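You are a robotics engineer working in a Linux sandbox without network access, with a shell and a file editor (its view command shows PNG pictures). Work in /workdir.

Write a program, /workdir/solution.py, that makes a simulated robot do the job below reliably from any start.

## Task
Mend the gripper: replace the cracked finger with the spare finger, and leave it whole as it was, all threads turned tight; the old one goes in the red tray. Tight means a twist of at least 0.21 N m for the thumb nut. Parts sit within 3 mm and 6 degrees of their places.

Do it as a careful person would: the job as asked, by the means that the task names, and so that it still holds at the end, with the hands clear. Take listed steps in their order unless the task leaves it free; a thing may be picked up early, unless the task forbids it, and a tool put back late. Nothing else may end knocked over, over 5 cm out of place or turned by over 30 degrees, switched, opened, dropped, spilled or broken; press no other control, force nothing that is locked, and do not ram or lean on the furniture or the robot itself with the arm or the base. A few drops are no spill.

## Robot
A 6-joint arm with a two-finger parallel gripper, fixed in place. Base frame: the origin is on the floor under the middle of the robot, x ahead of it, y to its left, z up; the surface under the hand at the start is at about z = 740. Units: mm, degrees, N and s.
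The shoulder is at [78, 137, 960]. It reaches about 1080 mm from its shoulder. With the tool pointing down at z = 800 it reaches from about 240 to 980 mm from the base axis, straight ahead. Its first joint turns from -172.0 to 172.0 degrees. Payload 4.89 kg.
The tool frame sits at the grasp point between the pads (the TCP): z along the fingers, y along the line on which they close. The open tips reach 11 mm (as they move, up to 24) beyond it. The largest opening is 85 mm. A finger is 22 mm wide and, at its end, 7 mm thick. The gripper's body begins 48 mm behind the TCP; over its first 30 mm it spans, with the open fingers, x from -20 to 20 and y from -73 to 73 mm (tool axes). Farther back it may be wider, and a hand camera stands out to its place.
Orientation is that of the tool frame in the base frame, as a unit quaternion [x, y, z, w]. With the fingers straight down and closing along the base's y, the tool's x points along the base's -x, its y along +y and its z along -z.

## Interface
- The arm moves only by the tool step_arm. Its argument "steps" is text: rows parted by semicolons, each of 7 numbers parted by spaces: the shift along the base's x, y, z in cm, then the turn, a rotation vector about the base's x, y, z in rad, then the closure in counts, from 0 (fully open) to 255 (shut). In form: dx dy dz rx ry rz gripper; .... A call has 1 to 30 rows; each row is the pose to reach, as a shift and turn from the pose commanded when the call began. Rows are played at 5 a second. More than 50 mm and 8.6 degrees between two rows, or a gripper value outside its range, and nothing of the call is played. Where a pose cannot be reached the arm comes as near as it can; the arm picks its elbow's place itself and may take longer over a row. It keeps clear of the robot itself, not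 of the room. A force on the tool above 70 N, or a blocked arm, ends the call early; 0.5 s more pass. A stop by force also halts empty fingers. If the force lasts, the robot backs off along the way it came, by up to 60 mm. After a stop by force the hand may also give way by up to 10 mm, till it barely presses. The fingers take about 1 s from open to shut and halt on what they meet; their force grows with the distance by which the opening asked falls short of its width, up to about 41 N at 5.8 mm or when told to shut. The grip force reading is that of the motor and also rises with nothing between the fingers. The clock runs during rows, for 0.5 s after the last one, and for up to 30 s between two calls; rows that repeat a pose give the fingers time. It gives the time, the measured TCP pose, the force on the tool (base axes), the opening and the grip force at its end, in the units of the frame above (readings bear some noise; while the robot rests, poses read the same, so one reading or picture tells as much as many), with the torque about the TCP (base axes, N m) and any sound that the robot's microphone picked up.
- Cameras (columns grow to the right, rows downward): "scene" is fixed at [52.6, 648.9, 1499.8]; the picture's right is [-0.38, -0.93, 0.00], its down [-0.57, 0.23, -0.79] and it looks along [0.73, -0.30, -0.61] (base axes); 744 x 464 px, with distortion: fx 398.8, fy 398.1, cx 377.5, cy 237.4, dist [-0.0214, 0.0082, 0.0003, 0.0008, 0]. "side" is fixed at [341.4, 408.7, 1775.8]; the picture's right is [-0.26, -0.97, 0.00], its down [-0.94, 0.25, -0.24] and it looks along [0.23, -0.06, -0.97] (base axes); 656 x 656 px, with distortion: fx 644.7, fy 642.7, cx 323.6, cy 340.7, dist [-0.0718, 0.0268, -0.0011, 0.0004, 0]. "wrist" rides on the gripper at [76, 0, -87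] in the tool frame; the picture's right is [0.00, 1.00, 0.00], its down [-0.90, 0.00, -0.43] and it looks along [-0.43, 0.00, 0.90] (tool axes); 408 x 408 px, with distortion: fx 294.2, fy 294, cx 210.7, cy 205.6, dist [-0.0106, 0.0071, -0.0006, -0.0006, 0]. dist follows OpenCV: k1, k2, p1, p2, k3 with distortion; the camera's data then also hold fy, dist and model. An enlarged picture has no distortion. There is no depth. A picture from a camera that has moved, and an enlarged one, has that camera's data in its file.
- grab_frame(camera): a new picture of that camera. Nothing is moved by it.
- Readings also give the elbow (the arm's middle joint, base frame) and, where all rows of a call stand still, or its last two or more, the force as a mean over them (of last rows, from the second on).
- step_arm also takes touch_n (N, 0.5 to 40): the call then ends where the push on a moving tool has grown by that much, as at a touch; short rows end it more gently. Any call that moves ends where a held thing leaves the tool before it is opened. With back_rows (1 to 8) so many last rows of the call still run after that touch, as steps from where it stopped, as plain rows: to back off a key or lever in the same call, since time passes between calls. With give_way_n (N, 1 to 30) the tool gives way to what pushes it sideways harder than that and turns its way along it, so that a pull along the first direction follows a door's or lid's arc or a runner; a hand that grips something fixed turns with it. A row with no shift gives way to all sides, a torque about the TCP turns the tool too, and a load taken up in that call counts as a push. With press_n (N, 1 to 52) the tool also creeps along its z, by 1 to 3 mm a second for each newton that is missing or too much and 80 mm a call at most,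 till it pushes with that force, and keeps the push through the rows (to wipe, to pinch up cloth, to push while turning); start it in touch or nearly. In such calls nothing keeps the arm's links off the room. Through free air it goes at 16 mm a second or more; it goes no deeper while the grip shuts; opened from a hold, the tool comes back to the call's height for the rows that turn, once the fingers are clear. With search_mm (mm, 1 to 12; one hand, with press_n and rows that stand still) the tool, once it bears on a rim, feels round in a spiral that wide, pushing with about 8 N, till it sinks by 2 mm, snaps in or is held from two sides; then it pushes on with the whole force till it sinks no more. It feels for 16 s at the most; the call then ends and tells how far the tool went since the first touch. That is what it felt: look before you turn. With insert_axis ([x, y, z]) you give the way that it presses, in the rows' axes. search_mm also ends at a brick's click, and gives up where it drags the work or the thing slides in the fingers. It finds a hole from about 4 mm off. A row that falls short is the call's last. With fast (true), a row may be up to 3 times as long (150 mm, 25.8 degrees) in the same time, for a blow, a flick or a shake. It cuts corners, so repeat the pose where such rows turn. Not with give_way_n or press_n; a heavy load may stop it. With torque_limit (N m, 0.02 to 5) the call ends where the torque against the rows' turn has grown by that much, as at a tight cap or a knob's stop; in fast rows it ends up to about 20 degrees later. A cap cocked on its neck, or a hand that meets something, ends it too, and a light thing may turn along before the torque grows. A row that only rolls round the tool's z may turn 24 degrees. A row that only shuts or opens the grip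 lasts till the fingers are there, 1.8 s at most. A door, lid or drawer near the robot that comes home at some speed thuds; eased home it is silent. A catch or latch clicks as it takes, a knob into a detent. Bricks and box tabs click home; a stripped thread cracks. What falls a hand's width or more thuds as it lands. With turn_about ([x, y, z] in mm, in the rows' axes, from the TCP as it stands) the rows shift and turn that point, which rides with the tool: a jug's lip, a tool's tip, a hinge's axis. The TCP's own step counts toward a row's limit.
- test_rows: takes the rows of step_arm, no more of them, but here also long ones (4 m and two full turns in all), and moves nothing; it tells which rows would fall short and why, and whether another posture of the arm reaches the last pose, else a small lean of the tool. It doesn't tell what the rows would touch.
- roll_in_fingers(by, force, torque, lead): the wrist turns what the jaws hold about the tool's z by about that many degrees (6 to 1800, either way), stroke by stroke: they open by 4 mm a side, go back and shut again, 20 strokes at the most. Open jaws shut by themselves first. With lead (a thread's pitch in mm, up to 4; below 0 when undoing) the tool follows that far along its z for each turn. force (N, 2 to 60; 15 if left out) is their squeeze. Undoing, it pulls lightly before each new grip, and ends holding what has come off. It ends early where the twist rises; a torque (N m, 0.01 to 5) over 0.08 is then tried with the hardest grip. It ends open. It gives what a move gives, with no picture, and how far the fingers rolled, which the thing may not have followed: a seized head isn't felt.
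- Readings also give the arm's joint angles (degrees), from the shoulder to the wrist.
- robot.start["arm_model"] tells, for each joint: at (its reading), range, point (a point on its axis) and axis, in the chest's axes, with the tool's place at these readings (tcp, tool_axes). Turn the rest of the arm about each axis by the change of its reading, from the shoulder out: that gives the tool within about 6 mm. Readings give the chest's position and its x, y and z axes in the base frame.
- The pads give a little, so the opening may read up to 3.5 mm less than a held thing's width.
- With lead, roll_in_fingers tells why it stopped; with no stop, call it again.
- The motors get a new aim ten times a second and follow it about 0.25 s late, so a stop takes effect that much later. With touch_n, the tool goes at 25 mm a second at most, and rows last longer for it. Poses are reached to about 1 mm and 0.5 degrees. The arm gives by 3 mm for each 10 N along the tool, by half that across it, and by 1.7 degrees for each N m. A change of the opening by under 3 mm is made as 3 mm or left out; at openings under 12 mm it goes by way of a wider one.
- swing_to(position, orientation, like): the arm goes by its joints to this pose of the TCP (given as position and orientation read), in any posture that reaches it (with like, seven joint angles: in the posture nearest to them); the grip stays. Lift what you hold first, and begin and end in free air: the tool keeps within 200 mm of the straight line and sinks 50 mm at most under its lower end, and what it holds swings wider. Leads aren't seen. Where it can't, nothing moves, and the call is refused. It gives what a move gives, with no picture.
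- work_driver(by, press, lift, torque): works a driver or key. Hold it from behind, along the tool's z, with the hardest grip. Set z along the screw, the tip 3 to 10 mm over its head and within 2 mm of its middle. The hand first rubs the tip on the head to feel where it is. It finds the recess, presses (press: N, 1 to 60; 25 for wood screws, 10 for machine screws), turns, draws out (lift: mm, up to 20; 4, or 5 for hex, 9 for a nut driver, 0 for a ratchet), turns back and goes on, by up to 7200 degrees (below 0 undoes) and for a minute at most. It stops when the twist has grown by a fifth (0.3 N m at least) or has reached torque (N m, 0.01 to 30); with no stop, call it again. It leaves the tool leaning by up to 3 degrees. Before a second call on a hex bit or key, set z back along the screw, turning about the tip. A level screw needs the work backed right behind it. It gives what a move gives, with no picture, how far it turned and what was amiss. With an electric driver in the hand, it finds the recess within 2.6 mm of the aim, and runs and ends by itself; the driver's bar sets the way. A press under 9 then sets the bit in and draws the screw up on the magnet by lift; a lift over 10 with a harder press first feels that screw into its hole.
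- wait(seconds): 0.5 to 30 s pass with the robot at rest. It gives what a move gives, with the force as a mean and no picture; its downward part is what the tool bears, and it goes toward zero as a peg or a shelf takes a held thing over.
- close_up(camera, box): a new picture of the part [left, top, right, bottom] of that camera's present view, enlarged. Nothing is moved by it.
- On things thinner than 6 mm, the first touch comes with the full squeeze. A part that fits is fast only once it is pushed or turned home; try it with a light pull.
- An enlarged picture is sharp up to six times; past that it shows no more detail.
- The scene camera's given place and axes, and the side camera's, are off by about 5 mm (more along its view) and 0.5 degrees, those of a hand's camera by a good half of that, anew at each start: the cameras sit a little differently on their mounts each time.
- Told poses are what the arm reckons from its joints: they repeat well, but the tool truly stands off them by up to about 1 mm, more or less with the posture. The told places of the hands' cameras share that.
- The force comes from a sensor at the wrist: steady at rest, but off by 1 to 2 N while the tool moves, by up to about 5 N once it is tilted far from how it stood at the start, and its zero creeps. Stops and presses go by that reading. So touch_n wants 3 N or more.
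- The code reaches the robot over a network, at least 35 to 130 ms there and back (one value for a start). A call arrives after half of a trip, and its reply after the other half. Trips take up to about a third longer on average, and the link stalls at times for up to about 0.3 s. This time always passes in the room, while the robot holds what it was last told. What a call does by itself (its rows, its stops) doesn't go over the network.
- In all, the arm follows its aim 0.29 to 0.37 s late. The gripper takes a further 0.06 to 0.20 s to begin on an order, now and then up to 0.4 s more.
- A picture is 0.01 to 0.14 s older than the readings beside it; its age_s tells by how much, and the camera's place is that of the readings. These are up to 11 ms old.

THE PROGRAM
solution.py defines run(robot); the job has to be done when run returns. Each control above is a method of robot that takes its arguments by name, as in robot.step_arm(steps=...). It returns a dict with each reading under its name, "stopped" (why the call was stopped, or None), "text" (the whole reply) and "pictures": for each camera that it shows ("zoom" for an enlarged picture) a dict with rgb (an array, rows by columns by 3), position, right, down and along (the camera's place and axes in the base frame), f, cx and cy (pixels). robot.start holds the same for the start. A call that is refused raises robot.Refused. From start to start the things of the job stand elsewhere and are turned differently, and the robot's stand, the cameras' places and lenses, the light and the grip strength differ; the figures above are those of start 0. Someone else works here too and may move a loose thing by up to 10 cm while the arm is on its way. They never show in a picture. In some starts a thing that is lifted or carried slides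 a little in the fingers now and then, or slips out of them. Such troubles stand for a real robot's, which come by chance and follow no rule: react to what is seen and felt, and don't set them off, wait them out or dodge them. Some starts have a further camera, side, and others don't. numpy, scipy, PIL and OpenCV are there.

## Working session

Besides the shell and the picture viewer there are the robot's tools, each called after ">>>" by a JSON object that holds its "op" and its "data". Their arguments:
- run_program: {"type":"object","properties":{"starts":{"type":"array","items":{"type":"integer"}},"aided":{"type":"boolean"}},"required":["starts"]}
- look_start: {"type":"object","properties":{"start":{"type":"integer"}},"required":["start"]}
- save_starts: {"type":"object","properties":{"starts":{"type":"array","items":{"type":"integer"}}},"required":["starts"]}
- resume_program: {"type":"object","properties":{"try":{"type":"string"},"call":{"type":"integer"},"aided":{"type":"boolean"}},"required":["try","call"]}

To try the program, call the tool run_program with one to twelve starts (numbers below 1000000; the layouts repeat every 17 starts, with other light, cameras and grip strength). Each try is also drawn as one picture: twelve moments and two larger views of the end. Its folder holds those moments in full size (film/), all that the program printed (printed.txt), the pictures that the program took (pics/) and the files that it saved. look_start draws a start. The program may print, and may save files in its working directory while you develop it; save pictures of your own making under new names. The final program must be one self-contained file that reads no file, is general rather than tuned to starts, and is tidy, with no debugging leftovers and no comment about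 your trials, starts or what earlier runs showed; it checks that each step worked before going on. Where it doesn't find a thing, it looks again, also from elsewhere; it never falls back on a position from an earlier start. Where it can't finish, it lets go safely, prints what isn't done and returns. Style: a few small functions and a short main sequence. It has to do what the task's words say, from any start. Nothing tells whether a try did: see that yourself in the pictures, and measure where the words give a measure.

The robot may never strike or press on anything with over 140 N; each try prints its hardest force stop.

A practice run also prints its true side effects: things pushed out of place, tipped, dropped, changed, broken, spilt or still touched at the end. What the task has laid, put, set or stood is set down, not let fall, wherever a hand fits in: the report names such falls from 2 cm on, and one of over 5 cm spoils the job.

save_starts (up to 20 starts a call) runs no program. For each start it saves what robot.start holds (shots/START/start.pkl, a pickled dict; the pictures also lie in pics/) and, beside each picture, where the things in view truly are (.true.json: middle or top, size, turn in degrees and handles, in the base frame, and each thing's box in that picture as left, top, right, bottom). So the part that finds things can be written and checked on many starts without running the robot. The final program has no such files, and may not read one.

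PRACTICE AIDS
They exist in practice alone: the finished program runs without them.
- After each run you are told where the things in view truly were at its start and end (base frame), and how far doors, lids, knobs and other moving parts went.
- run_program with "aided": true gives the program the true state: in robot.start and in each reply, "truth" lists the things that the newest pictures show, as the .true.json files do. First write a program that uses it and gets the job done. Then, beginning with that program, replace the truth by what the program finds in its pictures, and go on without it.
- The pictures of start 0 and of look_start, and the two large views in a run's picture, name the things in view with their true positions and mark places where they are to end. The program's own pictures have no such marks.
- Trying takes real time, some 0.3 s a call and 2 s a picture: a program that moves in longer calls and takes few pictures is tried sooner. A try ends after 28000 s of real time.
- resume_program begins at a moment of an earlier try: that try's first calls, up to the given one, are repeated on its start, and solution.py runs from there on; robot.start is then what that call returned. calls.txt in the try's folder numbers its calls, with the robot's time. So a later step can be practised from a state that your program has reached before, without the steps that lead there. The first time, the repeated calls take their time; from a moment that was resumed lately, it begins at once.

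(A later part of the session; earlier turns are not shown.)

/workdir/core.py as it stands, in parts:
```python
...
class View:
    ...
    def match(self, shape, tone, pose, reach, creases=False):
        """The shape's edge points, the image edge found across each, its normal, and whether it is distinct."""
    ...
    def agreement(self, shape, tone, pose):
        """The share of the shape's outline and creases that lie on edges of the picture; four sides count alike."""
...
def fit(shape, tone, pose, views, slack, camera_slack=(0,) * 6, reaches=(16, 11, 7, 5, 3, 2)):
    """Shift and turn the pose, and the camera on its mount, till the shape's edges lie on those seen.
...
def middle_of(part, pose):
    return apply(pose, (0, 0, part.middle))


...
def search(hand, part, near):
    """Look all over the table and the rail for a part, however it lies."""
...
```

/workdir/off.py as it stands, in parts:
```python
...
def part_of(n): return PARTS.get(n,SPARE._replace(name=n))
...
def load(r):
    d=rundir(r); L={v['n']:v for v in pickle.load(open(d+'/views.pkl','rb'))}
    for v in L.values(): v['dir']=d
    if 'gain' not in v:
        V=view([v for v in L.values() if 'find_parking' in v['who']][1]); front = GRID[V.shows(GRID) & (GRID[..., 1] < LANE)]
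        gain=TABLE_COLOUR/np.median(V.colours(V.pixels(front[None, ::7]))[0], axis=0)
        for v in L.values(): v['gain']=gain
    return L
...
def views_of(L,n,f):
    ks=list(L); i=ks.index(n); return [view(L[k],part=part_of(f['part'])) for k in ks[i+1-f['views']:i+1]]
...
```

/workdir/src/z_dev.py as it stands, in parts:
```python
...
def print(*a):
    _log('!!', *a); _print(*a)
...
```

```bash
cd /workdir && sed -n '/## DROP/,$p' runs/033_start11/log.txt | grep -v "travel/move\|grab_frame" | cut -c1-220 | head -120
```

```text
## DROP left thumb nut [-178.00 -42.00 91.05 | yaw -124.00 zx -0.00 zy 0.00]
71 t224 set_down/carry/move r11  [-177.68 -70.30 85.50 | yaw -124.15 zx -0.03 zy -0.11] F[0.5, -0.3, 0.2] M[0.07, 0.07, 0.02] w35.2 g0  
72 t225 set_down/carry/move r1  [-177.68 -70.30 85.50 | yaw -124.15 zx -0.03 zy -0.11] F[0.4, -0.1, 0.0] M[0.03, 0.05, 0.02] w19.2 g0  
!! Setback: the left thumb nut did not get to its place.
>> find_parking [] real 254
73 t227 find_parking/survey/move r1  [-177.68 -70.30 85.50 | yaw -124.15 zx -0.03 zy -0.11] F[0.5, 0.0, 0.2] M[0.04, 0.08, 0.03] w83.8 g0  
<< find_parking None
    ['[0.00 -260.00 0.00 | yaw 180.00 zx 0.00 zy 0.00]', '[0.00 -150.00 0.00 | yaw 180.00 zx 0.00 zy 0.00]', '[-110.00 -166.00 0.00 | yaw 180.00 zx 0.00 zy 0.00]', '[110.00 -166.00 0.00 | yaw 180.00 zx 0.00 zy 0.00]', '[
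>> take_off ['left thumb nut'] real 270
>> search ['left thumb nut', ''] real 270
81 t245 search/survey/move r1  [60.21 -200.44 270.30 | yaw 179.88 zx 0.16 zy -0.16] F[0.1, 0.3, -0.1] M[-0.06, 0.03, 0.01] w83.8 g0  
91 close_up look_round/close_look/look
93 close_up look_round/close_look/look
95 close_up look_round/close_look/look
    fit left thumb nut [-175.52 -40.95 4.70 | yaw 20.17 zx -0.37 zy -0.33] tilt 0 agree [0.92 0.94 0.59] (3.4s) truth centre [-176.3  -40.5   13. ] yaw 77 tilt 0 z [ 4. 22.]
<< search [-175.52 -40.95 4.70 | yaw 20.17 zx -0.37 zy -0.33]
    trays ['[-216.34 -38.14 0.00 | yaw 156.80 zx 0.00 zy 0.00]', '[307.63 129.57 0.00 | yaw 29.48 zx 0.00 zy 0.00]']
>> turn_up ['left thumb nut', '[-175.52 -40.95 4.70 | yaw 20.17 zx -0.37 zy -0.33]', 'plain False w30 [-175.57 -40.58 41.40 | yaw -99.65 zx -5.22 zy -29.84]'] real 309
>> grasp ['left thumb nut', '[-175.52 -40.95 4.70 | yaw 20.17 zx -0.37 zy -0.33]', '[-175.57 -40.58 41.40 | yaw 80.35 zx 5.22 zy 29.84]', ''] real 309
96 t288 turn_up/grasp/move r1  [-175.20 -40.60 150.30 | yaw 179.96 zx 0.00 zy 0.16] F[0.4, -0.3, 0.1] M[0.06, 0.05, 0.0] w42.2 g0  
98 t294 grasp/align/move r2  [-179.78 -63.01 149.60 | yaw -99.85 zx -5.38 zy -30.06] F[-0.3, -0.4, -0.4] M[0.06, -0.07, 0.06] w42.2 g0  
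99 t295 grasp/align/move r2  [-179.48 -62.91 149.60 | yaw -99.48 zx -5.15 zy -29.63] F[-0.7, -0.5, -0.4] M[0.07, -0.13, 0.07] w42.2 g0  
100 t300 turn_up/grasp/move r20 {'touch_n': 8} [-175.20 -41.50 43.70 | yaw -99.35 zx -5.11 zy -29.53] F[-3.3, 0.1, 4.7] M[-0.08, -0.02, 0.0] w42.9 g1  
101 t302 turn_up/grasp/move r2  [-175.40 -41.30 45.50 | yaw -99.76 zx -4.76 zy -29.92] F[-4.6, -1.3, 8.6] M[0.09, -0.03, 0.1] w28.5 g36  
<< grasp [-18.87 -0.08 31.47 | yaw -116.57 zx -30.00 zy -0.00]
102 t304 fetch/turn_up/move r2  [-176.19 -54.60 46.60 | yaw -99.73 zx -4.88 zy -30.13] F[-0.2, 0.0, 0.7] M[0.09, -0.01, 0.0] w20.5 g0 STOP stopped in row 2: the held thing left the tool; the commanded pose is now the mea
103 t311 turn_up/carry/move r21  [0.77 -150.38 64.40 | yaw 179.95 zx -30.18 zy 0.00] F[0.2, -0.9, 0.0] M[0.12, 0.01, -0.03] w20.5 g0  
!! Setback: the left thumb nut did not get to its place.
>> find_parking [] real 341
104 t313 find_parking/survey/move r1  [0.77 -150.38 64.30 | yaw -179.96 zx -30.16 zy -0.02] F[0.0, -1.0, 0.1] M[0.14, -0.01, -0.02] w84.5 g0  
<< find_parking None
    ['[0.00 -260.00 0.00 | yaw 180.00 zx 0.00 zy 0.00]', '[0.00 -150.00 0.00 | yaw 180.00 zx 0.00 zy 0.00]', '[-110.00 -166.00 0.00 | yaw 180.00 zx 0.00 zy 0.00]', '[110.00 -166.00 0.00 | yaw 180.00 zx 0.00 zy 0.00]', '[
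>> take_off ['left thumb nut'] real 358
>> search ['left thumb nut', ''] real 358
112 t331 search/survey/move r1  [59.81 -199.94 269.30 | yaw 179.96 zx 0.08 zy 0.24] F[0.5, 0.1, -0.3] M[-0.03, 0.08, -0.01] w84.5 g0  
122 close_up look_round/close_look/look
124 close_up look_round/close_look/look
126 close_up look_round/close_look/look
    fit left thumb nut [-173.08 -39.46 4.97 | yaw -5.75 zx -0.27 zy -0.36] tilt 0 agree [0.91 0.92 0.84] (4.4s) truth centre [-174.3  -39.5   13. ] yaw 59 tilt 0 z [ 4. 22.]
<< search [-173.08 -39.46 4.97 | yaw -5.75 zx -0.27 zy -0.36]
    trays ['[-220.94 -35.84 0.00 | yaw 157.75 zx 0.00 zy 0.00]', '[307.63 129.57 0.00 | yaw 29.48 zx 0.00 zy 0.00]']
>> turn_up ['left thumb nut', '[-173.08 -39.46 4.97 | yaw -5.75 zx -0.27 zy -0.36]', 'plain False w30 [-173.73 -45.07 41.64 | yaw -95.61 zx -3.10 zy -30.19]'] real 403
>> grasp ['left thumb nut', '[-173.08 -39.46 4.97 | yaw -5.75 zx -0.27 zy -0.36]', '[-173.73 -45.07 41.64 | yaw 84.39 zx 3.10 zy 30.19]', ''] real 403
127 t378 turn_up/grasp/move r1  [-172.40 -38.90 149.70 | yaw 179.88 zx -0.08 zy 0.08] F[0.0, 0.2, 0.2] M[-0.04, 0.01, 0.02] w42.9 g0  
129 t384 grasp/align/move r2  [-176.38 -67.40 150.00 | yaw -95.80 zx -2.90 zy -30.49] F[-0.5, 0.0, -0.4] M[0.06, -0.12, 0.02] w42.9 g0  
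130 t385 grasp/align/move r2  [-175.28 -67.70 150.20 | yaw -95.55 zx -3.17 zy -29.75] F[-0.4, 0.4, -0.8] M[-0.02, -0.13, 0.0] w42.9 g0  
131 t390 turn_up/grasp/move r20 {'touch_n': 8} [-173.70 -45.00 41.40 | yaw -95.51 zx -3.28 zy -29.75] F[-0.5, -0.1, -0.3] M[0.04, -0.09, 0.04] w42.9 g0  
132 t392 turn_up/grasp/move r2  [-174.00 -45.60 45.10 | yaw -95.58 zx -3.55 zy -30.09] F[-0.4, 0.2, 7.9] M[0.0, -0.09, 0.05] w27.5 g37  
<< grasp [-13.68 -0.06 34.49 | yaw -90.00 zx -30.00 zy 0.00]
133 t393 fetch/turn_up/move r2  [-173.89 -61.20 45.40 | yaw -95.62 zx -3.43 zy -29.98] F[1.4, 0.3, 2.6] M[-0.05, -0.02, 0.02] w27.5 g36  
134 t399 turn_up/carry/move r16  [-5.03 -150.49 64.60 | yaw -179.83 zx -29.49 zy -0.22] F[0.6, -0.4, 0.8] M[0.15, 0.05, -0.05] w19.8 g0 STOP stopped in row 16: the held thing left the tool; the commanded pose is now the 
!! Setback: the left thumb nut did not get to its place.
>> find_parking [] real 434
135 t401 find_parking/survey/move r1  [-5.03 -150.59 64.70 | yaw -179.83 zx -29.49 zy -0.22] F[0.1, -0.7, 0.8] M[0.19, 0.0, -0.02] w83.8 g0  
<< find_parking None
    ['[0.00 -260.00 0.00 | yaw 180.00 zx 0.00 zy 0.00]', '[0.00 -180.00 0.00 | yaw 180.00 zx 0.00 zy 0.00]', '[-110.00 -166.00 0.00 | yaw 180.00 zx 0.00 zy 0.00]', '[110.00 -166.00 0.00 | yaw 180.00 zx 0.00 zy 0.00]', '[
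>> take_off ['left thumb nut'] real 450
>> search ['left thumb nut', ''] real 450
143 t419 search/survey/move r1  [59.61 -200.54 269.80 | yaw 179.88 zx 0.08 zy -0.24] F[0.3, 0.4, 0.2] M[-0.05, 0.02, 0.02] w83.8 g0  
153 close_up look_round/close_look/look
155 close_up look_round/close_look/look
157 close_up look_round/close_look/look
    fit left thumb nut None tilt -1 agree [0.19 0.19 0.11] (3.4s) truth centre [  -9.24 -126.39   14.  ] yaw 2 tilt 90 z [-6. 33.]
158 t455 search/survey/move r1  [-9.34 -126.39 150.10 | yaw 179.88 zx -0.16 zy 0.32] F[0.2, -0.3, 0.7] M[0.05, 0.05, 0.01] w83.8 g0  
168 close_up look_round/close_look/look
170 close_up look_round/close_look/look
172 close_up look_round/close_look/look
    fit left thumb nut None tilt -1 agree [0.16 0.2  0.15] (2.9s) truth centre [  -9.24 -126.39   14.  ] yaw 2 tilt 90 z [-6. 33.]
173 t491 search/survey/move r1  [-8.54 -125.69 149.90 | yaw 179.88 zx 0.08 zy 0.24] F[0.2, -0.6, 0.1] M[0.08, 0.04, 0.02] w83.8 g0  
183 close_up look_round/close_look/look
185 close_up look_round/close_look/look
187 close_up look_round/close_look/look
    fit left thumb nut None tilt -1 agree [0.24 0.25 0.17] (2.8s) truth centre [  -9.24 -126.39   14.  ] yaw 2 tilt 90 z [-6. 33.]
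188 t527 search/survey/move r1  [-8.24 -125.39 150.10 | yaw 179.71 zx 0.00 zy 0.32] F[0.3, 0.2, 0.8] M[-0.03, 0.05, 0.03] w83.8 g0  
198 close_up look_round/close_look/look
200 close_up look_round/close_look/look
202 close_up look_round/close_look/look
    fit left thumb nut None tilt -1 agree [0.11 0.13 0.09] (3.2s) truth centre [  -9.24 -126.39   14.  ] yaw 2 tilt 90 z [-6. 33.]
203 t564 search/survey/move r1  [-29.34 -132.20 150.00 | yaw 179.88 zx 0.24 zy -0.08] F[0.5, -0.1, 0.0] M[0.0, 0.09, 0.03] w83.8 g0  
211 t580 search/survey/move r1  [330.32 -219.16 270.00 | yaw 179.88 zx 0.00 zy 0.16] F[0.2, 0.3, 0.3] M[-0.05, 0.04, 0.02] w83.8 g0  
219 t598 search/survey/move r1  [-209.93 0.77 270.00 | yaw 179.71 zx 0.08 zy 0.24] F[0.4, 0.1, 0.1] M[-0.02, 0.05, 0.03] w83.8 g0  
!! Stopped: the left thumb nut was not found. Not done: take off the left thumb nut, take off the right thumb nut, take off the keeper plate, discard the cracked finger, put on the spare finger, refit the keeper plate, s
227 t615 run/run/move r1  [330.17 1.04 270.00 | yaw 179.96 zx 0.16 zy 0.16] F[0.7, 0.1, 0.4] M[0.0, 0.08, 0.03] w83.8 g0  
!! calls 227 sim 615.0 real 645
```

```bash
cd /workdir && awk '/## DROP/{exit} /unscrew/' runs/033_start3/log.txt | cut -c1-170; sed -n '/## DROP/,$p' runs/033_start3/log.txt | grep "fetch/unscrew" | cut -c1-150 | sed -n 5,26p; grep -n "" runs/033_start3/calls.txt | sed -n 102,108p | cut -c1-700
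```

```text
44 t96 unscrew/grasp/move r1  [216.13 -70.36 151.00 | yaw 179.83 zx 0.08 zy 0.57] F[-0.5, -0.1, -0.2] M[0.01, -0.07, 0.02] w41.0 g0  
48 t106 unscrew/grasp/move r11 {'touch_n': 8} [-177.76 -0.61 92.80 | yaw 179.83 zx 0.08 zy -0.24] F[0.2, 0.2, 0.2] M[-0.04, 0.03, 0.03] w41.0 g0  
49 t107 unscrew/grasp/move r2  [-177.86 0.09 93.00 | yaw 179.83 zx 0.16 zy -0.16] F[2.3, 0.4, 0.8] M[-0.04, -0.06, 0.03] w30.0 g42  
50 t112 fetch/unscrew/move r13  [-177.86 0.39 93.30 | yaw -124.09 zx 0.03 zy 0.11] F[4.4, 2.3, -5.1] M[-0.07, -0.02, -0.01] w29.3 g41  
51 t118 fetch/unscrew/move r15  [-177.66 0.69 93.00 | yaw -124.09 zx 0.11 zy -0.03] F[4.6, 1.8, -4.0] M[-0.05, -0.02, -0.01] w28.1 g42  
52 t123 fetch/unscrew/move r15  [-177.76 0.69 93.50 | yaw -124.09 zx -0.03 zy -0.11] F[3.6, 1.6, -5.7] M[0.03, -0.08, -0.02] w30.0 g44  
53 t128 fetch/unscrew/move r15  [-177.66 0.69 94.10 | yaw -123.94 zx -0.03 zy -0.11] F[4.6, 2.0, -6.0] M[0.0, -0.02, -0.01] w27.7 g36  
54 t133 fetch/unscrew/move r15  [-177.66 0.69 94.70 | yaw -124.09 zx -0.11 zy 0.03] F[4.4, 1.3, -5.0] M[0.04, 0.02, -0.01] w30.0 g44  
55 t138 fetch/unscrew/move r15  [-177.56 0.79 95.10 | yaw -123.83 zx -0.03 zy -0.11] F[4.3, 1.8, -5.8] M[0.03, -0.06, -0.01] w27.7 g36  
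56 t143 fetch/unscrew/move r15  [-177.86 0.79 95.60 | yaw -123.83 zx 0.22 zy -0.07] F[4.7, 1.4, -5.6] M[0.04, 0.01, 0.0] w30.0 g43  
57 t149 fetch/unscrew/move r15  [-178.06 0.29 96.30 | yaw -124.30 zx -0.11 zy 0.03] F[0.4, 0.2, -7.0] M[0.05, -0.04, 0.03] w27.7 g35  
58 t154 fetch/unscrew/move r15  [-178.16 0.09 96.10 | yaw -124.09 zx 0.00 zy -0.00] F[0.7, 0.3, -6.6] M[0.0, 0.01, 0.0] w30.0 g43  
59 t159 fetch/unscrew/move r15  [-178.06 -0.01 96.70 | yaw -124.30 zx 0.11 zy -0.03] F[0.6, 0.9, -7.0] M[-0.1, -0.01, 0.01] w27.7 g35  
60 t165 fetch/unscrew/move r15  [-178.06 0.09 97.10 | yaw -124.30 zx -0.14 zy -0.08] F[0.7, 0.3, -6.9] M[0.04, -0.02, 0.02] w30.0 g44  
61 t170 fetch/unscrew/move r15  [-178.16 0.09 97.50 | yaw -124.20 zx -0.03 zy -0.11] F[0.6, 0.2, -6.7] M[0.04, -0.03, 0.0] w27.7 g36  
62 t175 fetch/unscrew/move r15  [-178.16 0.19 98.10 | yaw -124.09 zx 0.19 zy -0.18] F[-0.4, -0.3, -7.0] M[0.05, -0.1, 0.02] w30.0 g43  
63 t180 fetch/unscrew/move r15  [-178.16 0.29 98.50 | yaw -124.30 zx -0.11 zy 0.03] F[0.6, 0.4, -6.8] M[-0.01, -0.01, 0.03] w27.7 g36  
64 t186 fetch/unscrew/move r15  [-178.16 0.29 98.90 | yaw -124.30 zx -0.00 zy 0.00] F[0.7, 0.0, -4.9] M[0.02, 0.03, 0.03] w30.0 g42  
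65 t191 fetch/unscrew/move r15  [-178.16 0.19 98.70 | yaw -124.30 zx 0.11 zy -0.03] F[0.5, 0.2, -6.6] M[0.0, -0.02, 0.03] w27.7 g36  
66 t196 fetch/unscrew/move r15  [-177.96 0.49 99.80 | yaw -123.98 zx 0.19 zy -0.18] F[4.6, 1.6, -3.9] M[0.01, 0.02, -0.01] w30.0 g43  
67 t201 fetch/unscrew/move r15  [-177.76 0.59 99.80 | yaw -124.20 zx 0.15 zy -0.29] F[4.6, 1.7, -5.7] M[0.0, -0.02, 0.0] w27.7 g35  
68 t207 fetch/unscrew/move r15  [-177.76 0.59 100.10 | yaw -123.94 zx 0.11 zy -0.03] F[4.5, 2.1, -5.6] M[-0.02, -0.04, 0.01] w30.0 g43  
69 t212 fetch/unscrew/move r15  [-177.86 0.19 103.50 | yaw -124.20 zx 0.11 zy -0.03] F[0.0, -0.1, -0.5] M[0.01, -0.01, 0.02] w27.7 g36  
70 t213 fetch/unscrew/move r4 {'touch_n': 8} [-177.76 0.29 115.80 | yaw -124.30 zx 0.11 zy -0.03] F[0.0, -0.2, -0.6] M[0.02, 0.01, 0.01] w27.7 g36  
106 t310 fetch/unscrew/move r15  [-178.16 -0.51 102.10 | yaw -123.83 zx -0.43 zy -0.23] F[-0.2, 0.2, -0.5] M[-0.04, -0.01, 0.03] w27.7 g35  
107 t316 fetch/unscrew/move r15  [-178.36 -0.01 99.10 | yaw -123.98 zx -0.29 zy -0.15] F[-0.3, -0.2, -5.0] M[-0.04, -0.01, 0.03] w28.1 g44  
108 t321 fetch/unscrew/move r15  [-178.56 -0.31 99.20 | yaw -124.09 zx -0.18 zy -0.19] F[0.9, 0.1, -4.0] M[-0.03, 0.03, 0.0] w27.7 g35  
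109 t326 fetch/unscrew/move r15  [-178.56 -0.31 98.90 | yaw -123.98 zx -0.03 zy -0.11] F[-0.2, 0.7, -5.5] M[-0.04, -0.02, 0.0] w28.1 g35  
110 t332 fetch/unscrew/move r15  [-178.56 -0.31 99.10 | yaw -123.83 zx -0.03 zy -0.11] F[0.6, 0.7, -6.6] M[-0.06, 0.0, 0.05] w27.7 g35  
111 t337 fetch/unscrew/move r15  [-178.26 0.19 99.00 | yaw -124.09 zx -0.14 zy -0.08] F[0.4, 0.6, -6.9] M[-0.03, -0.03, 0.01] w27.7 g36  
112 t342 fetch/unscrew/move r15  [-178.36 -0.01 99.10 | yaw -124.20 zx -0.24 zy -0.40] F[1.1, 0.0, -4.8] M[0.03, -0.01, 0.05] w28.1 g35  
113 t348 fetch/unscrew/move r15  [-178.46 -0.21 99.00 | yaw -123.94 zx -0.29 zy -0.15] F[0.4, 0.3, -3.2] M[-0.03, -0.06, 0.02] w28.1 g36  
114 t353 fetch/unscrew/move r15  [-178.36 -0.01 99.00 | yaw -123.94 zx -0.21 zy -0.30] F[0.0, -0.3, -5.7] M[-0.01, -0.05, 0.02] w27.7 g43  
115 t359 fetch/unscrew/move r15  [-178.36 -0.11 99.20 | yaw -124.09 zx -0.24 zy -0.40] F[1.8, 0.8, -4.8] M[-0.05, -0.01, 0.05] w27.7 g36  
116 t364 fetch/unscrew/move r15  [-178.46 -0.21 98.90 | yaw -124.20 zx -0.03 zy -0.11] F[0.9, 0.3, -6.5] M[0.02, -0.03, 0.04] w28.1 g35  
117 t370 fetch/unscrew/move r15  [-178.46 -0.21 98.90 | yaw -123.83 zx -0.24 zy -0.41] F[0.6, 0.5, -3.9] M[-0.02, -0.08, 0.06] w27.7 g35  
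118 t375 fetch/unscrew/move r15  [-178.56 -0.21 99.10 | yaw -123.98 zx -0.14 zy -0.08] F[1.0, 0.4, -5.4] M[-0.01, -0.03, 0.02] w27.7 g35  
119 t380 fetch/unscrew/move r15  [-178.56 -0.21 99.20 | yaw -123.94 zx -0.25 zy -0.04] F[1.0, -0.3, -4.1] M[0.09, 0.0, 0.0] w28.1 g35  
120 t386 fetch/unscrew/move r15  [-178.46 -0.11 98.90 | yaw -123.94 zx -0.29 zy -0.15] F[-0.1, -0.2, -6.3] M[0.0, -0.04, 0.02] w27.7 g43  
121 t392 fetch/unscrew/move r15  [-178.36 -0.01 99.00 | yaw -123.83 zx 0.08 zy -0.14] F[0.7, -0.2, -5.6] M[0.05, 0.0, 0.04] w27.7 g36  
122 t397 fetch/unscrew/move r15  [-178.46 -0.11 99.20 | yaw -124.09 zx -0.29 zy -0.15] F[0.6, 0.3, -5.9] M[-0.02, -0.05, 0.02] w28.1 g35  
123 t403 fetch/unscrew/move r15  [-178.36 0.09 99.00 | yaw -123.98 zx -0.14 zy -0.08] F[0.0, -0.6, -6.3] M[0.0, 0.02, 0.03] w27.7 g44  
124 t408 fetch/unscrew/move r15  [-178.56 -0.31 99.00 | yaw -124.09 zx -0.21 zy -0.30] F[0.6, 0.2, -5.8] M[0.01, 0.0, 0.02] w28.1 g35  
125 t414 fetch/unscrew/move r15  [-178.36 -0.01 99.10 | yaw -123.83 zx -0.29 zy -0.15] F[1.6, 0.8, -4.3] M[0.01, 0.02, 0.01] w28.1 g35  
126 t419 fetch/unscrew/move r15  [-178.66 -0.51 99.00 | yaw -123.98 zx -0.07 zy -0.22] F[-0.4, 1.0, -4.6] M[-0.02, 0.01, 0.04] w28.1 g35  
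127 t424 fetch/unscrew/move r15  [-178.46 -0.01 99.00 | yaw -124.08 zx -0.43 zy -0.23] F[0.9, 0.2, -3.4] M[-0.02, -0.01, 0.01] w27.7 g34  
102:102 287.8 s step_arm
103:103 293.1 s step_arm
104:104 298.8 s step_arm
105:105 304.2 s step_arm
106:106 310.3 s step_arm
107:107 315.9 s step_arm
108:108 321.3 s step_arm
```

```bash
cd /workdir && cat e8.py; python e8.py 400 3 33:11:153+3 33:11:168+3; ls -la v/a.png
```

```text
from off import *
# usage: e8.py size cols run:first:count ...   views after the given call, with the fit drawn
size,cols=int(sys.argv[1]),int(sys.argv[2]); ims=[]
for a in sys.argv[3:]:
    r,s,spec=a.split(':'); L=load(r+':'+s)
    for one in spec.split(','):
        first,count=map(int,(one+'+1').split('+')[:2])
        for n in [k for k in L if k>=first][:count]:
            v=L[n]; f=fit_of(L,n); V=view(v,part=f and part_of(f['part']))
            ims.append(draw(V,f and PARTS[f['part']],f and f['pose'],'%s:%d%s'%(s,n,' FAIL' if f and f['pose'] is None else ''),size))
sheet(ims,cols)
-rw-r--r-- 1 agent agent 816833 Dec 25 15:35 v/a.png
```

View /workdir/v/a.png

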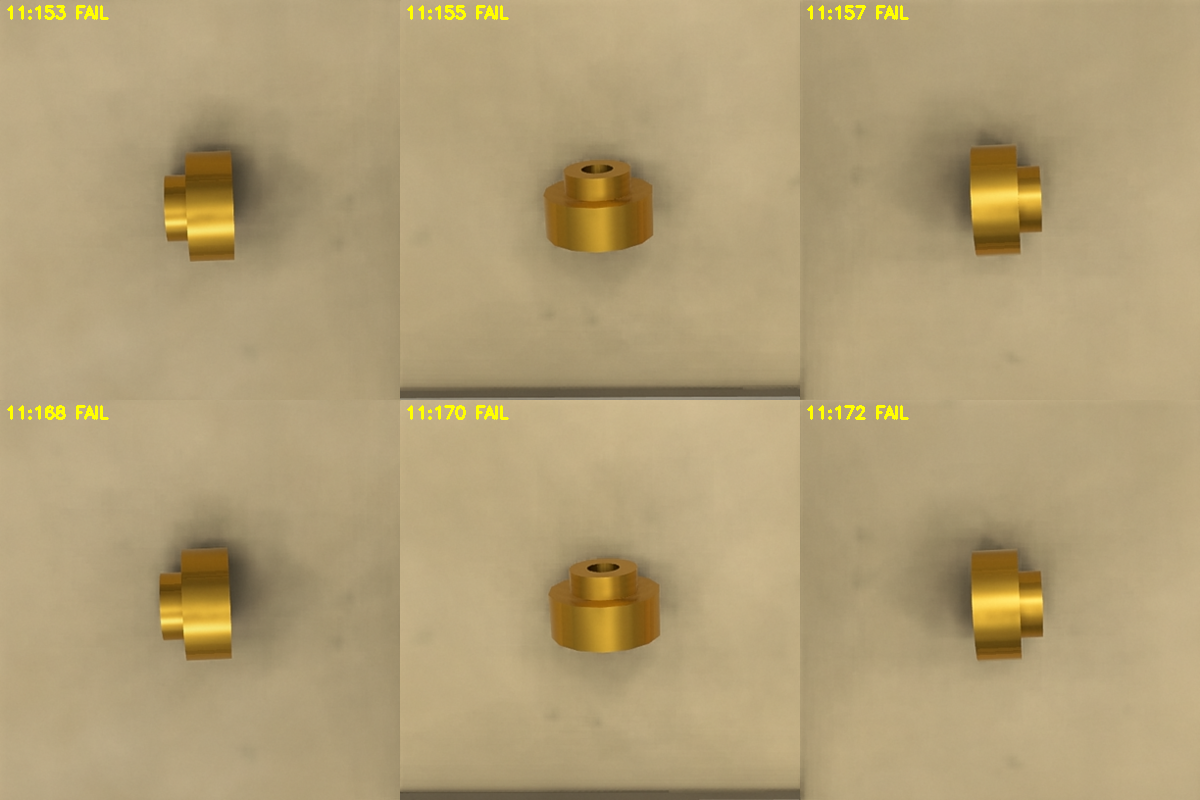

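```bash
cd /workdir && cat > e26.py <<'EOF'
from off import *
L=load('33:11'); n=157; f=L[n]['fits'][0]; part=part_of(f['part']); Vs=views_of(L,n,f)
for g in f['guesses']:
    out=[]
    for reaches in ((4,3,2),(24,16,11,7,5,3,2)):
        p,_=fit(part.shape,part.tone,g,Vs,f['slack'],reaches=reaches); out.append('%s %s'%(middle_of(part,p),np.array([v.agreement(part.shape,part.tone,p) for v in Vs])))
    print(middle_of(part,g),'axis',g[:3,2],'->',*out)
EOF
python e26.py
```

```text
[  -9.03 -124.49   12.43] axis [0. 0. 1.] -> [  -8.73 -124.12   12.88] [0.27 0.32 0.14] [  -8.46 -123.07   12.12] [0.3  0.35 0.14]
[  -7.03 -122.49    6.43] axis [0. 0. 1.] -> [  -7.17 -122.41    6.35] [0.26 0.27 0.27] [  -8.17 -123.24   11.44] [0.27 0.32 0.24]
[  -7.03 -122.49    6.43] axis [0. 0. 1.] -> [  -7.29 -122.48    5.97] [0.31 0.26 0.3 ] [  -8.19 -123.5    11.68] [0.24 0.32 0.26]
[  -7.03 -122.49    6.43] axis [0. 0. 1.] -> [  -7.19 -122.4     6.36] [0.27 0.28 0.26] [  -8.23 -123.28   11.53] [0.25 0.34 0.25]
[  -9.03 -124.49    8.77] axis [0.7  0.15 0.69] -> [  -9.11 -124.37    9.14] [0.22 0.22 0.2 ] [  -8.19 -122.93   13.49] [0.3  0.21 0.23]
[  -9.03 -124.49    8.77] axis [-0.7   0.15  0.69] -> [  -8.96 -124.28    9.59] [0.2  0.24 0.25] [  -8.43 -122.47   13.47] [0.3  0.2  0.28]
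[  -9.03 -124.49    8.77] axis [-0.72  0.    0.69] -> [  -8.82 -124.66    9.62] [0.22 0.25 0.27] [  -8.63 -122.4    13.25] [0.32 0.23 0.32]
[  -9.03 -124.49    8.77] axis [-0.7  -0.15  0.69] -> [  -8.95 -124.23    9.8 ] [0.2  0.23 0.19] [  -8.02 -122.39   13.67] [0.3  0.23 0.29]
[  -7.03 -122.49   14.78] axis [-1.  0.  0.] -> [  -6.58 -122.14   14.77] [0.27 0.26 0.26] [  -6.66 -123.68   14.65] [0.12 0.22 0.24]
[  -7.03 -124.49    8.78] axis [-0.98 -0.21  0.  ] -> [  -7.2  -123.8     9.32] [0.15 0.23 0.15] [  -7.58 -122.58   12.35] [0.21 0.34 0.3 ]
[  -9.03 -122.49   14.78] axis [ 1. -0.  0.] -> [  -9.43 -122.13   15.09] [0.33 0.2  0.3 ] [  -9.79 -124.12   12.61] [0.17 0.19 0.14]
[  -5.03 -124.49   14.78] axis [-0.98  0.21  0.  ] -> [  -5.42 -124.43   15.46] [0.14 0.13 0.21] [  -6.3  -123.96   15.42] [0.13 0.2  0.17]
[  -9.03 -124.49    6.43] axis [ 0. -0. -1.] -> [  -8.65 -124.6     6.24] [0.16 0.29 0.21] [  -8.14 -123.62   12.03] [0.2  0.32 0.27]
[  -9.03 -124.49    6.43] axis [ 0. -0. -1.] -> [  -8.59 -124.7     6.63] [0.17 0.3  0.18] [  -8.47 -122.98   12.39] [0.26 0.31 0.18]
[  -9.03 -124.49    6.43] axis [-0. -0. -1.] -> [  -8.66 -124.61    6.22] [0.16 0.29 0.21] [  -7.96 -123.56   12.55] [0.18 0.25 0.24]
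[  -9.03 -124.49    6.43] axis [-0. -0. -1.] -> [  -8.64 -124.69    6.5 ] [0.15 0.33 0.2 ] [  -8.27 -123.37   11.5 ] [0.21 0.36 0.26]
[-178.    0.   78.] axis [0. 0. 1.] -> [-178.    0.   78.] [0. 0. 0.] [-178.    0.   78.] [0. 0. 0.]
```

```bash
cd /workdir && cat e23.py; sed -n '/## DROP right/,$p' runs/033_start5/log.txt | grep -v "travel/move\|grab_frame\|align\|survey\|find_parking\|^    \['" | cut -c1-240 | head -70; python e8.py 400 3 33:5:$(sed -n '/## DROP right/,$p' runs/033_start5/log.txt | grep -m1 close_up | cut -d' ' -f1)+3
```

```text
from off import *
C=pickle.load(open('corpus.pkl','rb'))
sel=[c for c in C if any(w in c['part'] for w in sys.argv[1].split(',')) and (c['pos'] or c['pose'] is not None) and not (c['pos'] and c['truth'][1][2]>100)][int(sys.argv[2])::int(sys.argv[3])]
if len(sys.argv)>4: sel=[c for c in sel if c["r"] in sys.argv[4:]]
for c in sel:
    L=load(c['r']); f=L[c['n']]['fits'][0]; Vs=views_of(L,c['n'],f); part=part_of(c['part']); t=time.time()
    G=list(guesses_for(part,f['guesses'][0]@at(z=part.middle),Vs))+[f['guesses'][-1]]; t1=time.time()-t; res=[]
    for k,g in enumerate(G):
        for reaches in ((4,3,2),(24,16,11,7,5,3,2)):
            pose,_=fit(part.shape,part.tone,g,Vs,(8,8,8,8,8,10),reaches=reaches)
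            res.append((np.mean([V.agreement(part.shape,part.tone,pose) for V in Vs]),k,reaches[0],pose))
    a,k,re,pose=max(res,key=lambda r:r[0]); first=min(r[1] for r in res if r[0]>a-0.03)
    old=c['pose']; ao=-1 if old is None else np.mean([V.agreement(part.shape,part.tone,old) for V in Vs])
    print(c['r'],c['n'],part.name.split()[-2],'agree %.2f old %.2f rank %d'%(a,ao,first),'d %.1f'%(-1 if old is None else norm(middle_of(part,old)-middle_of(part,pose))),'tilt %.0f old %.0f'%(tilt_of(pose),-1 if old is None else tilt_of(old)),c['truth'] and c['truth'][2],'%.1fs'%t1,flush=True)
## DROP right thumb nut [178.00 -42.00 91.05 | yaw -124.00 zx 0.00 zy -0.00]
193 t578 set_down/carry/move r10  [177.96 -69.59 85.50 | yaw -123.94 zx -0.14 zy -0.08] F[0.6, -0.3, 0.8] M[0.06, 0.06, -0.01] w35.1 g0  ['heard: thud']
194 t579 set_down/carry/move r1  [177.96 -69.59 85.70 | yaw -123.94 zx -0.14 zy -0.08] F[0.4, -0.2, 0.9] M[0.04, 0.03, -0.02] w19.2 g0  
!! Setback: the right thumb nut did not get to its place.
>> take_off ['right thumb nut'] real 637
>> search ['right thumb nut', ''] real 637
213 close_up look_round/close_look/look
215 close_up look_round/close_look/look
217 close_up look_round/close_look/look
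    fit right thumb nut [217.29 -30.53 7.09 | yaw -168.75 zx -50.30 zy -6.13] tilt 51 agree [0.75 0.77 0.74] (3.7s) truth centre [205.94 -32.18  16.  ] yaw 113 tilt 129 z [-4. 37.]
<< search [217.29 -30.53 7.09 | yaw -168.75 zx -50.30 zy -6.13]
    trays ['[-234.86 25.12 0.00 | yaw 65.56 zx 0.00 zy 0.00]', '[289.05 -74.35 0.00 | yaw 4.29 zx 0.00 zy 0.00]']
>> turn_up ['right thumb nut', '[217.29 -30.53 7.09 | yaw -168.75 zx -50.30 zy -6.13]', 'plain False w29 [209.64 -43.20 28.17 | yaw 97.90 zx 3.94 zy -29.69]'] real 671
>> grasp ['right thumb nut', '[217.29 -30.53 7.09 | yaw -168.75 zx -50.30 zy -6.13]', '[209.64 -43.20 28.17 | yaw -82.10 zx -3.94 zy 29.69]', ''] real 671
218 t637 turn_up/grasp/move r1  [212.04 -31.28 150.80 | yaw -179.97 zx 0.08 zy 0.08] F[0.4, -0.7, 0.8] M[0.12, 0.04, -0.05] w42.2 g0  
222 t650 turn_up/grasp/move r22 {'touch_n': 8} [209.95 -46.28 34.20 | yaw 97.71 zx 3.43 zy -29.23] F[-1.4, -1.5, 0.6] M[0.16, -0.18, 0.08] w42.2 g0 STOP stopped in row 22: the force on the tool changed by as much as was asked; the commanded
223 t652 turn_up/grasp/move r6  [212.36 -69.28 72.90 | yaw 97.58 zx 3.40 zy -29.24] F[-0.8, -1.8, 0.6] M[0.2, -0.11, 0.09] w42.2 g0  
!! Setback: the right thumb nut could not be gripped.
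>> take_off ['right thumb nut'] real 700
>> search ['right thumb nut', ''] real 700
241 close_up look_round/close_look/look
243 close_up look_round/close_look/look
245 close_up look_round/close_look/look
    fit right thumb nut [217.11 -30.59 7.65 | yaw -173.28 zx -51.62 zy -6.07] tilt 52 agree [0.79 0.78 0.71] (3.2s) truth centre [204.94 -32.18  16.  ] yaw 112 tilt 128 z [-5. 37.]
<< search [217.11 -30.59 7.65 | yaw -173.28 zx -51.62 zy -6.07]
    trays ['[-234.86 25.12 0.00 | yaw 65.56 zx 0.00 zy 0.00]', '[287.87 -70.70 0.00 | yaw 3.73 zx 0.00 zy 0.00]']
>> turn_up ['right thumb nut', '[217.11 -30.59 7.65 | yaw -173.28 zx -51.62 zy -6.07]', 'plain False w29 [208.50 -37.81 26.06 | yaw 97.68 zx 0.00 zy 0.00]'] real 732
>> grasp ['right thumb nut', '[217.11 -30.59 7.65 | yaw -173.28 zx -51.62 zy -6.07]', '[208.50 -37.81 26.06 | yaw -82.32 zx 0.00 zy 0.00]', ''] real 732
246 t706 turn_up/grasp/move r1  [206.04 -30.08 150.20 | yaw -179.81 zx 0.40 zy 0.57] F[0.1, -0.8, 0.5] M[0.12, 0.03, -0.05] w41.1 g0  
250 t718 turn_up/grasp/move r22 {'touch_n': 8} [209.34 -37.48 26.30 | yaw 97.71 zx -0.11 zy -0.01] F[0.3, -0.4, 1.5] M[0.07, 0.0, -0.03] w41.1 g0  
251 t719 turn_up/grasp/move r2  [209.34 -37.28 28.10 | yaw 97.71 zx -0.22 zy -0.13] F[1.6, -1.1, 4.6] M[0.08, -0.01, -0.06] w21.1 g11  
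252 t722 turn_up/grasp/move r6  [209.34 -38.28 70.90 | yaw 97.71 zx -0.22 zy -0.13] F[0.3, -1.1, 0.3] M[0.17, 0.04, -0.05] w42.2 g0  
!! Setback: the right thumb nut could not be gripped.
>> take_off ['right thumb nut'] real 762
>> search ['right thumb nut', ''] real 762
270 close_up look_round/close_look/look
272 close_up look_round/close_look/look
274 close_up look_round/close_look/look
    fit right thumb nut [198.00 -33.79 13.66 | yaw 72.33 zx 84.75 zy 5.25] tilt 90 agree [0.94 0.87 0.99] (4.0s) truth centre [206.94 -33.18  14.  ] yaw 96 tilt 90 z [-6. 33.]
<< search [198.00 -33.79 13.66 | yaw 72.33 zx 84.75 zy 5.25]
    trays ['[-234.86 25.12 0.00 | yaw 65.56 zx 0.00 zy 0.00]', '[285.25 -68.48 0.00 | yaw 5.71 zx 0.00 zy 0.00]']
>> turn_up ['right thumb nut', '[198.00 -33.79 13.66 | yaw 72.33 zx 84.75 zy 5.25]', 'plain False w18 [210.46 -38.17 41.12 | yaw 95.25 zx 2.62 zy -29.86]'] real 797
>> grasp ['right thumb nut', '[198.00 -33.79 13.66 | yaw 72.33 zx 84.75 zy 5.25]', '[210.46 -38.17 41.12 | yaw -84.75 zx -2.62 zy 29.86]', ''] real 797
275 t778 turn_up/grasp/move r1  [207.54 -31.98 149.90 | yaw 179.70 zx 0.24 zy -0.08] F[-0.3, -0.8, 0.4] M[0.12, -0.07, -0.04] w30.7 g0  
279 t790 turn_up/grasp/move r20 {'touch_n': 8} [210.84 -37.88 40.50 | yaw 95.62 zx 2.73 zy -29.89] F[-1.3, -2.1, 0.8] M[0.24, -0.16, 0.12] w30.7 g0  
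280 t796 turn_up/grasp/move r2  [210.84 -37.88 40.80 | yaw 95.75 zx 2.76 zy -29.89] F[-1.2, -1.8, 1.8] M[0.22, -0.19, 0.12] w20.7 g43  
281 t798 turn_up/grasp/move r5  [213.05 -60.38 79.40 | yaw 95.75 zx 2.76 zy -29.89] F[-1.3, -1.2, 0.7] M[0.15, -0.16, 0.03] w31.1 g0  
!! Setback: the right thumb nut could not be gripped.
>> take_off ['right thumb nut'] real 830
>> search ['right thumb nut', ''] real 830
299 close_up look_round/close_look/look
301 close_up look_round/close_look/look
303 close_up look_round/close_look/look
    fit right thumb nut [199.59 -33.60 14.40 | yaw 90.50 zx 84.78 zy 5.21] tilt 90 agree [0.94 0.64 0.95] (4.8s) truth centre [208.94 -33.18  14.  ] yaw 95 tilt 90 z [-6. 33.]
<< search [199.59 -33.60 14.40 | yaw 90.50 zx 84.78 zy 5.21]
    trays ['[-234.86 25.12 0.00 | yaw 65.56 zx 0.00 zy 0.00]', '[286.96 -68.88 0.00 | yaw 5.36 zx 0.00 zy 0.00]']
>> turn_up ['right thumb nut', '[199.59 -33.60 14.40 | yaw 90.50 zx 84.78 zy 5.21]', 'plain False w18 [212.09 -38.49 39.60 | yaw 95.21 zx 0.00 zy 0.00]'] real 868
>> grasp ['right thumb nut', '[199.59 -33.60 14.40 | yaw 90.50 zx 84.78 zy 5.21]', '[212.09 -38.49 39.60 | yaw -84.79 zx -0.00 zy -0.00]', ''] real 868
304 t857 turn_up/grasp/move r1  [209.34 -29.88 150.00 | yaw 179.94 zx 0.08 zy 0.40] F[0.6, -0.3, 0.7] M[0.06, 0.09, -0.05] w30.7 g0  
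308 t868 turn_up/grasp/move r19 {'touch_n': 8} [211.54 -38.18 39.50 | yaw 95.30 zx -0.12 zy 0.11] F[0.9, -1.0, 0.8] M[0.16, 0.12, -0.02] w30.7 g0  
309 t873 turn_up/grasp/move r2  [211.54 -38.28 39.40 | yaw 95.41 zx -0.11 zy -0.01] F[0.7, -0.8, 1.1] M[0.2, 0.09, -0.01] w20.7 g43  
310 t876 turn_up/grasp/move r6  [211.64 -38.58 84.30 | yaw 95.41 zx -0.11 zy -0.01] F[0.8, -0.9, 0.0] M[0.15, 0.1, -0.06] w31.1 g0  
!! Setback: the right thumb nut could not be gripped.
>> take_off ['right thumb nut'] real 905
>> search ['right thumb nut', ''] real 905
328 close_up look_round/close_look/look
330 close_up look_round/close_look/look
332 close_up look_round/close_look/look
    fit right thumb nut [200.47 -33.30 13.70 | yaw -81.04 zx 84.90 zy 5.10] tilt 90 agree [0.96 0.83 0.99] (9.6s) truth centre [209.94 -33.18  14.  ] yaw 95 tilt 90 z [-6. 33.]
<< search [200.47 -33.30 13.70 | yaw -81.04 zx 84.90 zy 5.10]
```

```bash
cd /workdir && cat > e27.py <<'EOF'
import re,glob
tot=0
for d in sorted(glob.glob('runs/0[123][0-9]_start*')):
    try: L=open(d+'/log.txt').read().split('\n')
    except OSError: continue
    staged=any(l.startswith('## DROP') for l in L); stale=any(l.startswith(('## STALE','## BELIEF')) for l in L)
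    step=''
    for i,l in enumerate(L):
        m=re.match(r">> (take_off|discard|put_on|screw_on) \['(.*?)'",l)
        if m: step=m[1]+' '+m[2]
        if 'left the tool' in l and 'turn_up' not in l:
            prev=[x for x in L[:i] if ' F[' in x][-1]
            P=lambda x: re.search(r'\[([-\d. ]*) \|',x)[1]
            nxt=[x for x in L[i:] if x.startswith('<< search')]
            print(d[5:],'S' if staged else 's' if stale else '-',step,'|',l.split()[2].split('/')[-2],re.search(r' r\d+',l)[0],re.search(r'row \d+',l)[0],'from',P(prev),'at',P(l),'->',nxt[0][10:60] if nxt else '')
EOF
python e27.py; grep -A3 "## DROP" runs/033_start13/log.txt | cut -c1-150
```

```text
012_start1 -  | travel  r14 row 8 from -0.13 -248.44 25.50 at -0.91 -137.14 148.10 -> 
012_start3 -  | travel  r13 row 8 from -99.94 -120.06 26.50 at -168.33 -75.94 151.40 -> 
014_start1 - put_on keeper plate | carry  r24 row 8 from 0.04 -260.00 25.40 at -0.66 -178.00 55.60 -> [0.18 -231.36 -0.89 | yaw -0.35 zx -0.08 zy 0.33]
015_start11 - take_off right thumb nut | carry  r19 row 11 from 177.76 -0.37 116.20 at 172.84 -74.07 77.60 -> [176.34 -63.45 -0.11 | yaw 2.25 zx -0.04 zy 0.08]
015_start7 - put_on spare finger | carry  r4 row 4 from 65.14 -55.55 110.50 at 65.48 0.25 110.80 -> [44.27 -80.56 13.72 | yaw -170.57 zx 9.33 zy -77.7
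016_start7 - put_on spare finger | carry  r4 row 4 from 65.14 -55.55 110.50 at 65.48 0.25 110.80 -> [44.27 -80.56 13.72 | yaw -170.57 zx 9.33 zy -77.7
017_start14 S put_on keeper plate | carry  r25 row 6 from 1.01 -260.07 24.30 at 0.32 -201.07 51.90 -> [0.45 -246.70 -1.46 | yaw 0.67 zx 0.05 zy 0.45]
017_start15 S take_off keeper plate | carry  r26 row 11 from 0.04 -0.17 85.20 at 0.45 -69.97 114.70 -> 
022_start5 S discard cracked finger | carry  r14 row 5 from 65.54 -28.73 115.20 at 55.75 -66.34 92.50 -> [46.29 -139.38 13.62 | yaw 154.21 zx 25.50 zy 63.1
023_start15 - take_off left thumb nut | carry  r20 row 20 from -178.17 0.01 115.60 at -110.16 -119.99 55.50 -> [-74.13 -118.95 13.47 | yaw 86.49 zx 88.89 zy 1.11
023_start16 - take_off left thumb nut | carry  r20 row 6 from -178.11 -0.27 116.00 at -178.10 -37.47 123.90 -> [-129.14 -139.78 -0.39 | yaw -176.76 zx -0.50 zy 0
023_start16 - screw_on left thumb nut | carry  r13 row 5 from -185.37 -119.78 26.50 at -183.28 -84.18 60.20 -> [-185.02 -109.18 -0.00 | yaw 91.82 zx -0.29 zy 0.2
024_start12 S put_on spare finger | carry  r21 row 12 from 65.77 -0.17 110.40 at 26.06 -89.81 64.90 -> [58.10 -41.49 22.80 | yaw -11.75 zx -11.05 zy -68.
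024_start3 S put_on keeper plate | carry  r25 row 7 from 0.85 -259.09 24.30 at 1.20 -184.99 55.00 -> [0.53 -232.99 -0.98 | yaw -0.16 zx -0.06 zy 0.34]
026_start0 S take_off left thumb nut | carry  r7 row 1 from -177.95 -0.59 115.80 at -177.95 -0.69 117.50 -> [-177.78 -0.02 73.34 | yaw 91.42 zx -0.12 zy 0.01]
026_start0 S take_off right thumb nut | carry  r8 row 8 from 159.36 -95.28 27.00 at 110.06 -166.28 54.50 -> [103.85 -155.52 13.69 | yaw 43.38 zx -46.94 zy 43.
026_start2 S put_on spare finger | carry  r17 row 7 from 64.69 0.07 111.30 at 64.59 -68.33 90.90 -> [78.93 -117.71 14.18 | yaw -155.31 zx -24.44 zy 64
026_start8 S put_on spare finger | carry  r17 row 8 from 64.28 0.29 111.20 at 64.89 -69.28 82.10 -> [56.08 -67.61 21.50 | yaw 149.85 zx 29.82 zy 59.20
028_start6 S take_off cracked finger | carry  r7 row 5 from 56.37 -82.43 74.50 at 27.43 -117.20 66.00 -> [28.54 -83.47 13.11 | yaw 1.54 zx 1.58 zy -82.77]
029_start110 - screw_on left thumb nut | carry  r20 row 16 from -110.45 -164.74 27.10 at -178.63 -55.15 106.10 -> [-173.30 -80.23 -0.28 | yaw 160.09 zx -0.25 zy -0.
029_start112 - screw_on right thumb nut | carry  r21 row 6 from 108.74 -166.05 26.20 at 124.95 -143.86 54.00 -> [159.59 -168.14 17.29 | yaw -52.61 zx -0.01 zy 0.1
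029_start112 - screw_on right thumb nut | carry  r25 row 21 from -0.75 -150.23 26.20 at 177.77 -55.27 103.00 -> [177.48 -123.69 5.95 | yaw -104.95 zx -2.36 zy -47
029_start113 - screw_on right thumb nut | carry  r20 row 13 from 107.10 -166.41 26.00 at 174.95 -74.97 72.60 -> [137.98 -72.75 -0.51 | yaw -17.87 zx -0.04 zy -0.2
030_start4 s put_on spare finger | carry  r17 row 5 from 66.06 -3.06 111.70 at 65.76 -51.26 110.70 -> [127.62 -69.32 14.32 | yaw 38.53 zx 38.10 zy -50.8
031_start14 s put_on finger no. 5 | carry  r13 row 5 from 5.13 -150.23 56.00 at -1.07 -150.13 69.20 -> [-11.04 -151.19 13.22 | yaw 92.24 zx 82.25 zy 2.22
031_start15 s take_off keeper plate | carry  r26 row 7 from 0.29 -0.14 86.10 at 0.30 -32.84 144.90 -> [0.06 -0.79 61.35 | yaw -179.84 zx -0.01 zy -0.06]
031_start4 s put_on spare finger | carry  r19 row 15 from 168.29 -149.53 37.80 at 65.12 -57.19 110.10 -> [63.49 -75.91 0.04 | yaw -1.69 zx 0.13 zy 0.07]
031_start7 s put_on keeper plate | carry  r6 row 5 from -26.18 -254.64 25.30 at -18.48 -256.65 82.40 -> [0.08 -254.92 -1.00 | yaw -179.54 zx -0.03 zy 0.83
032_start14 s take_off keeper plate | lower  r15 row 9 from -0.77 -260.13 52.40 at -1.07 -259.13 36.40 -> [-1.00 -259.08 -1.18 | yaw 179.58 zx 0.08 zy 0.64]
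033_start0 S take_off keeper plate | carry  r12 row 10 from -0.09 -111.53 24.10 at -0.37 -224.83 55.70 -> [1.53 -197.05 9.50 | yaw 0.67 zx 0.10 zy -25.36]
033_start0 S take_off keeper plate | carry  r6 row 6 from 1.83 -204.53 34.60 at -0.76 -256.83 56.90 -> [1.23 -217.17 -0.04 | yaw -0.10 zx -0.14 zy 0.89]
033_start10 S put_on spare finger | carry  r29 row 27 from 248.27 -69.73 74.30 at -5.14 -168.60 66.10 -> [127.99 -214.11 13.80 | yaw -87.13 zx -81.79 zy -2
033_start8 S discard cracked finger | carry  r24 row 8 from -221.08 -70.32 72.20 at -190.18 -80.85 131.80 -> [-161.66 -92.21 16.06 | yaw -165.00 zx -14.65 zy 6
## DROP left thumb nut [-178.00 -14.00 109.05 | yaw -124.00 zx 0.00 zy -0.00]
70 t224 set_down/carry/move r7  [-177.81 -41.12 117.70 | yaw -124.02 zx -0.36 zy 0.20] F[0.1, -0.5, 0.3] M[0.07, 0.01, -0.01] w35.4 g0  ['heard: thud'
71 t226 set_down/carry/move r1  [-177.81 -41.12 117.80 | yaw -124.02 zx -0.36 zy 0.20] F[0.3, -0.6, 0.3] M[0.09, 0.05, -0.01] w19.0 g0  
!! Setback: the left thumb nut did not get to its place.
--
## DROP right thumb nut [178.00 -42.00 91.05 | yaw -124.00 zx -0.00 zy 0.00]
184 t571 set_down/carry/move r10  [177.81 -69.63 85.70 | yaw -123.92 zx 0.21 zy -0.15] F[0.2, -0.3, 0.0] M[0.03, 0.02, 0.0] w35.4 g0  ['heard: thud']
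185 t572 set_down/carry/move r1  [177.81 -69.53 85.70 | yaw -123.92 zx 0.26 zy 0.01] F[-0.1, -0.4, 0.1] M[0.06, -0.01, 0.0] w19.0 g0  
!! Setback: the right thumb nut did not get to its place.
```

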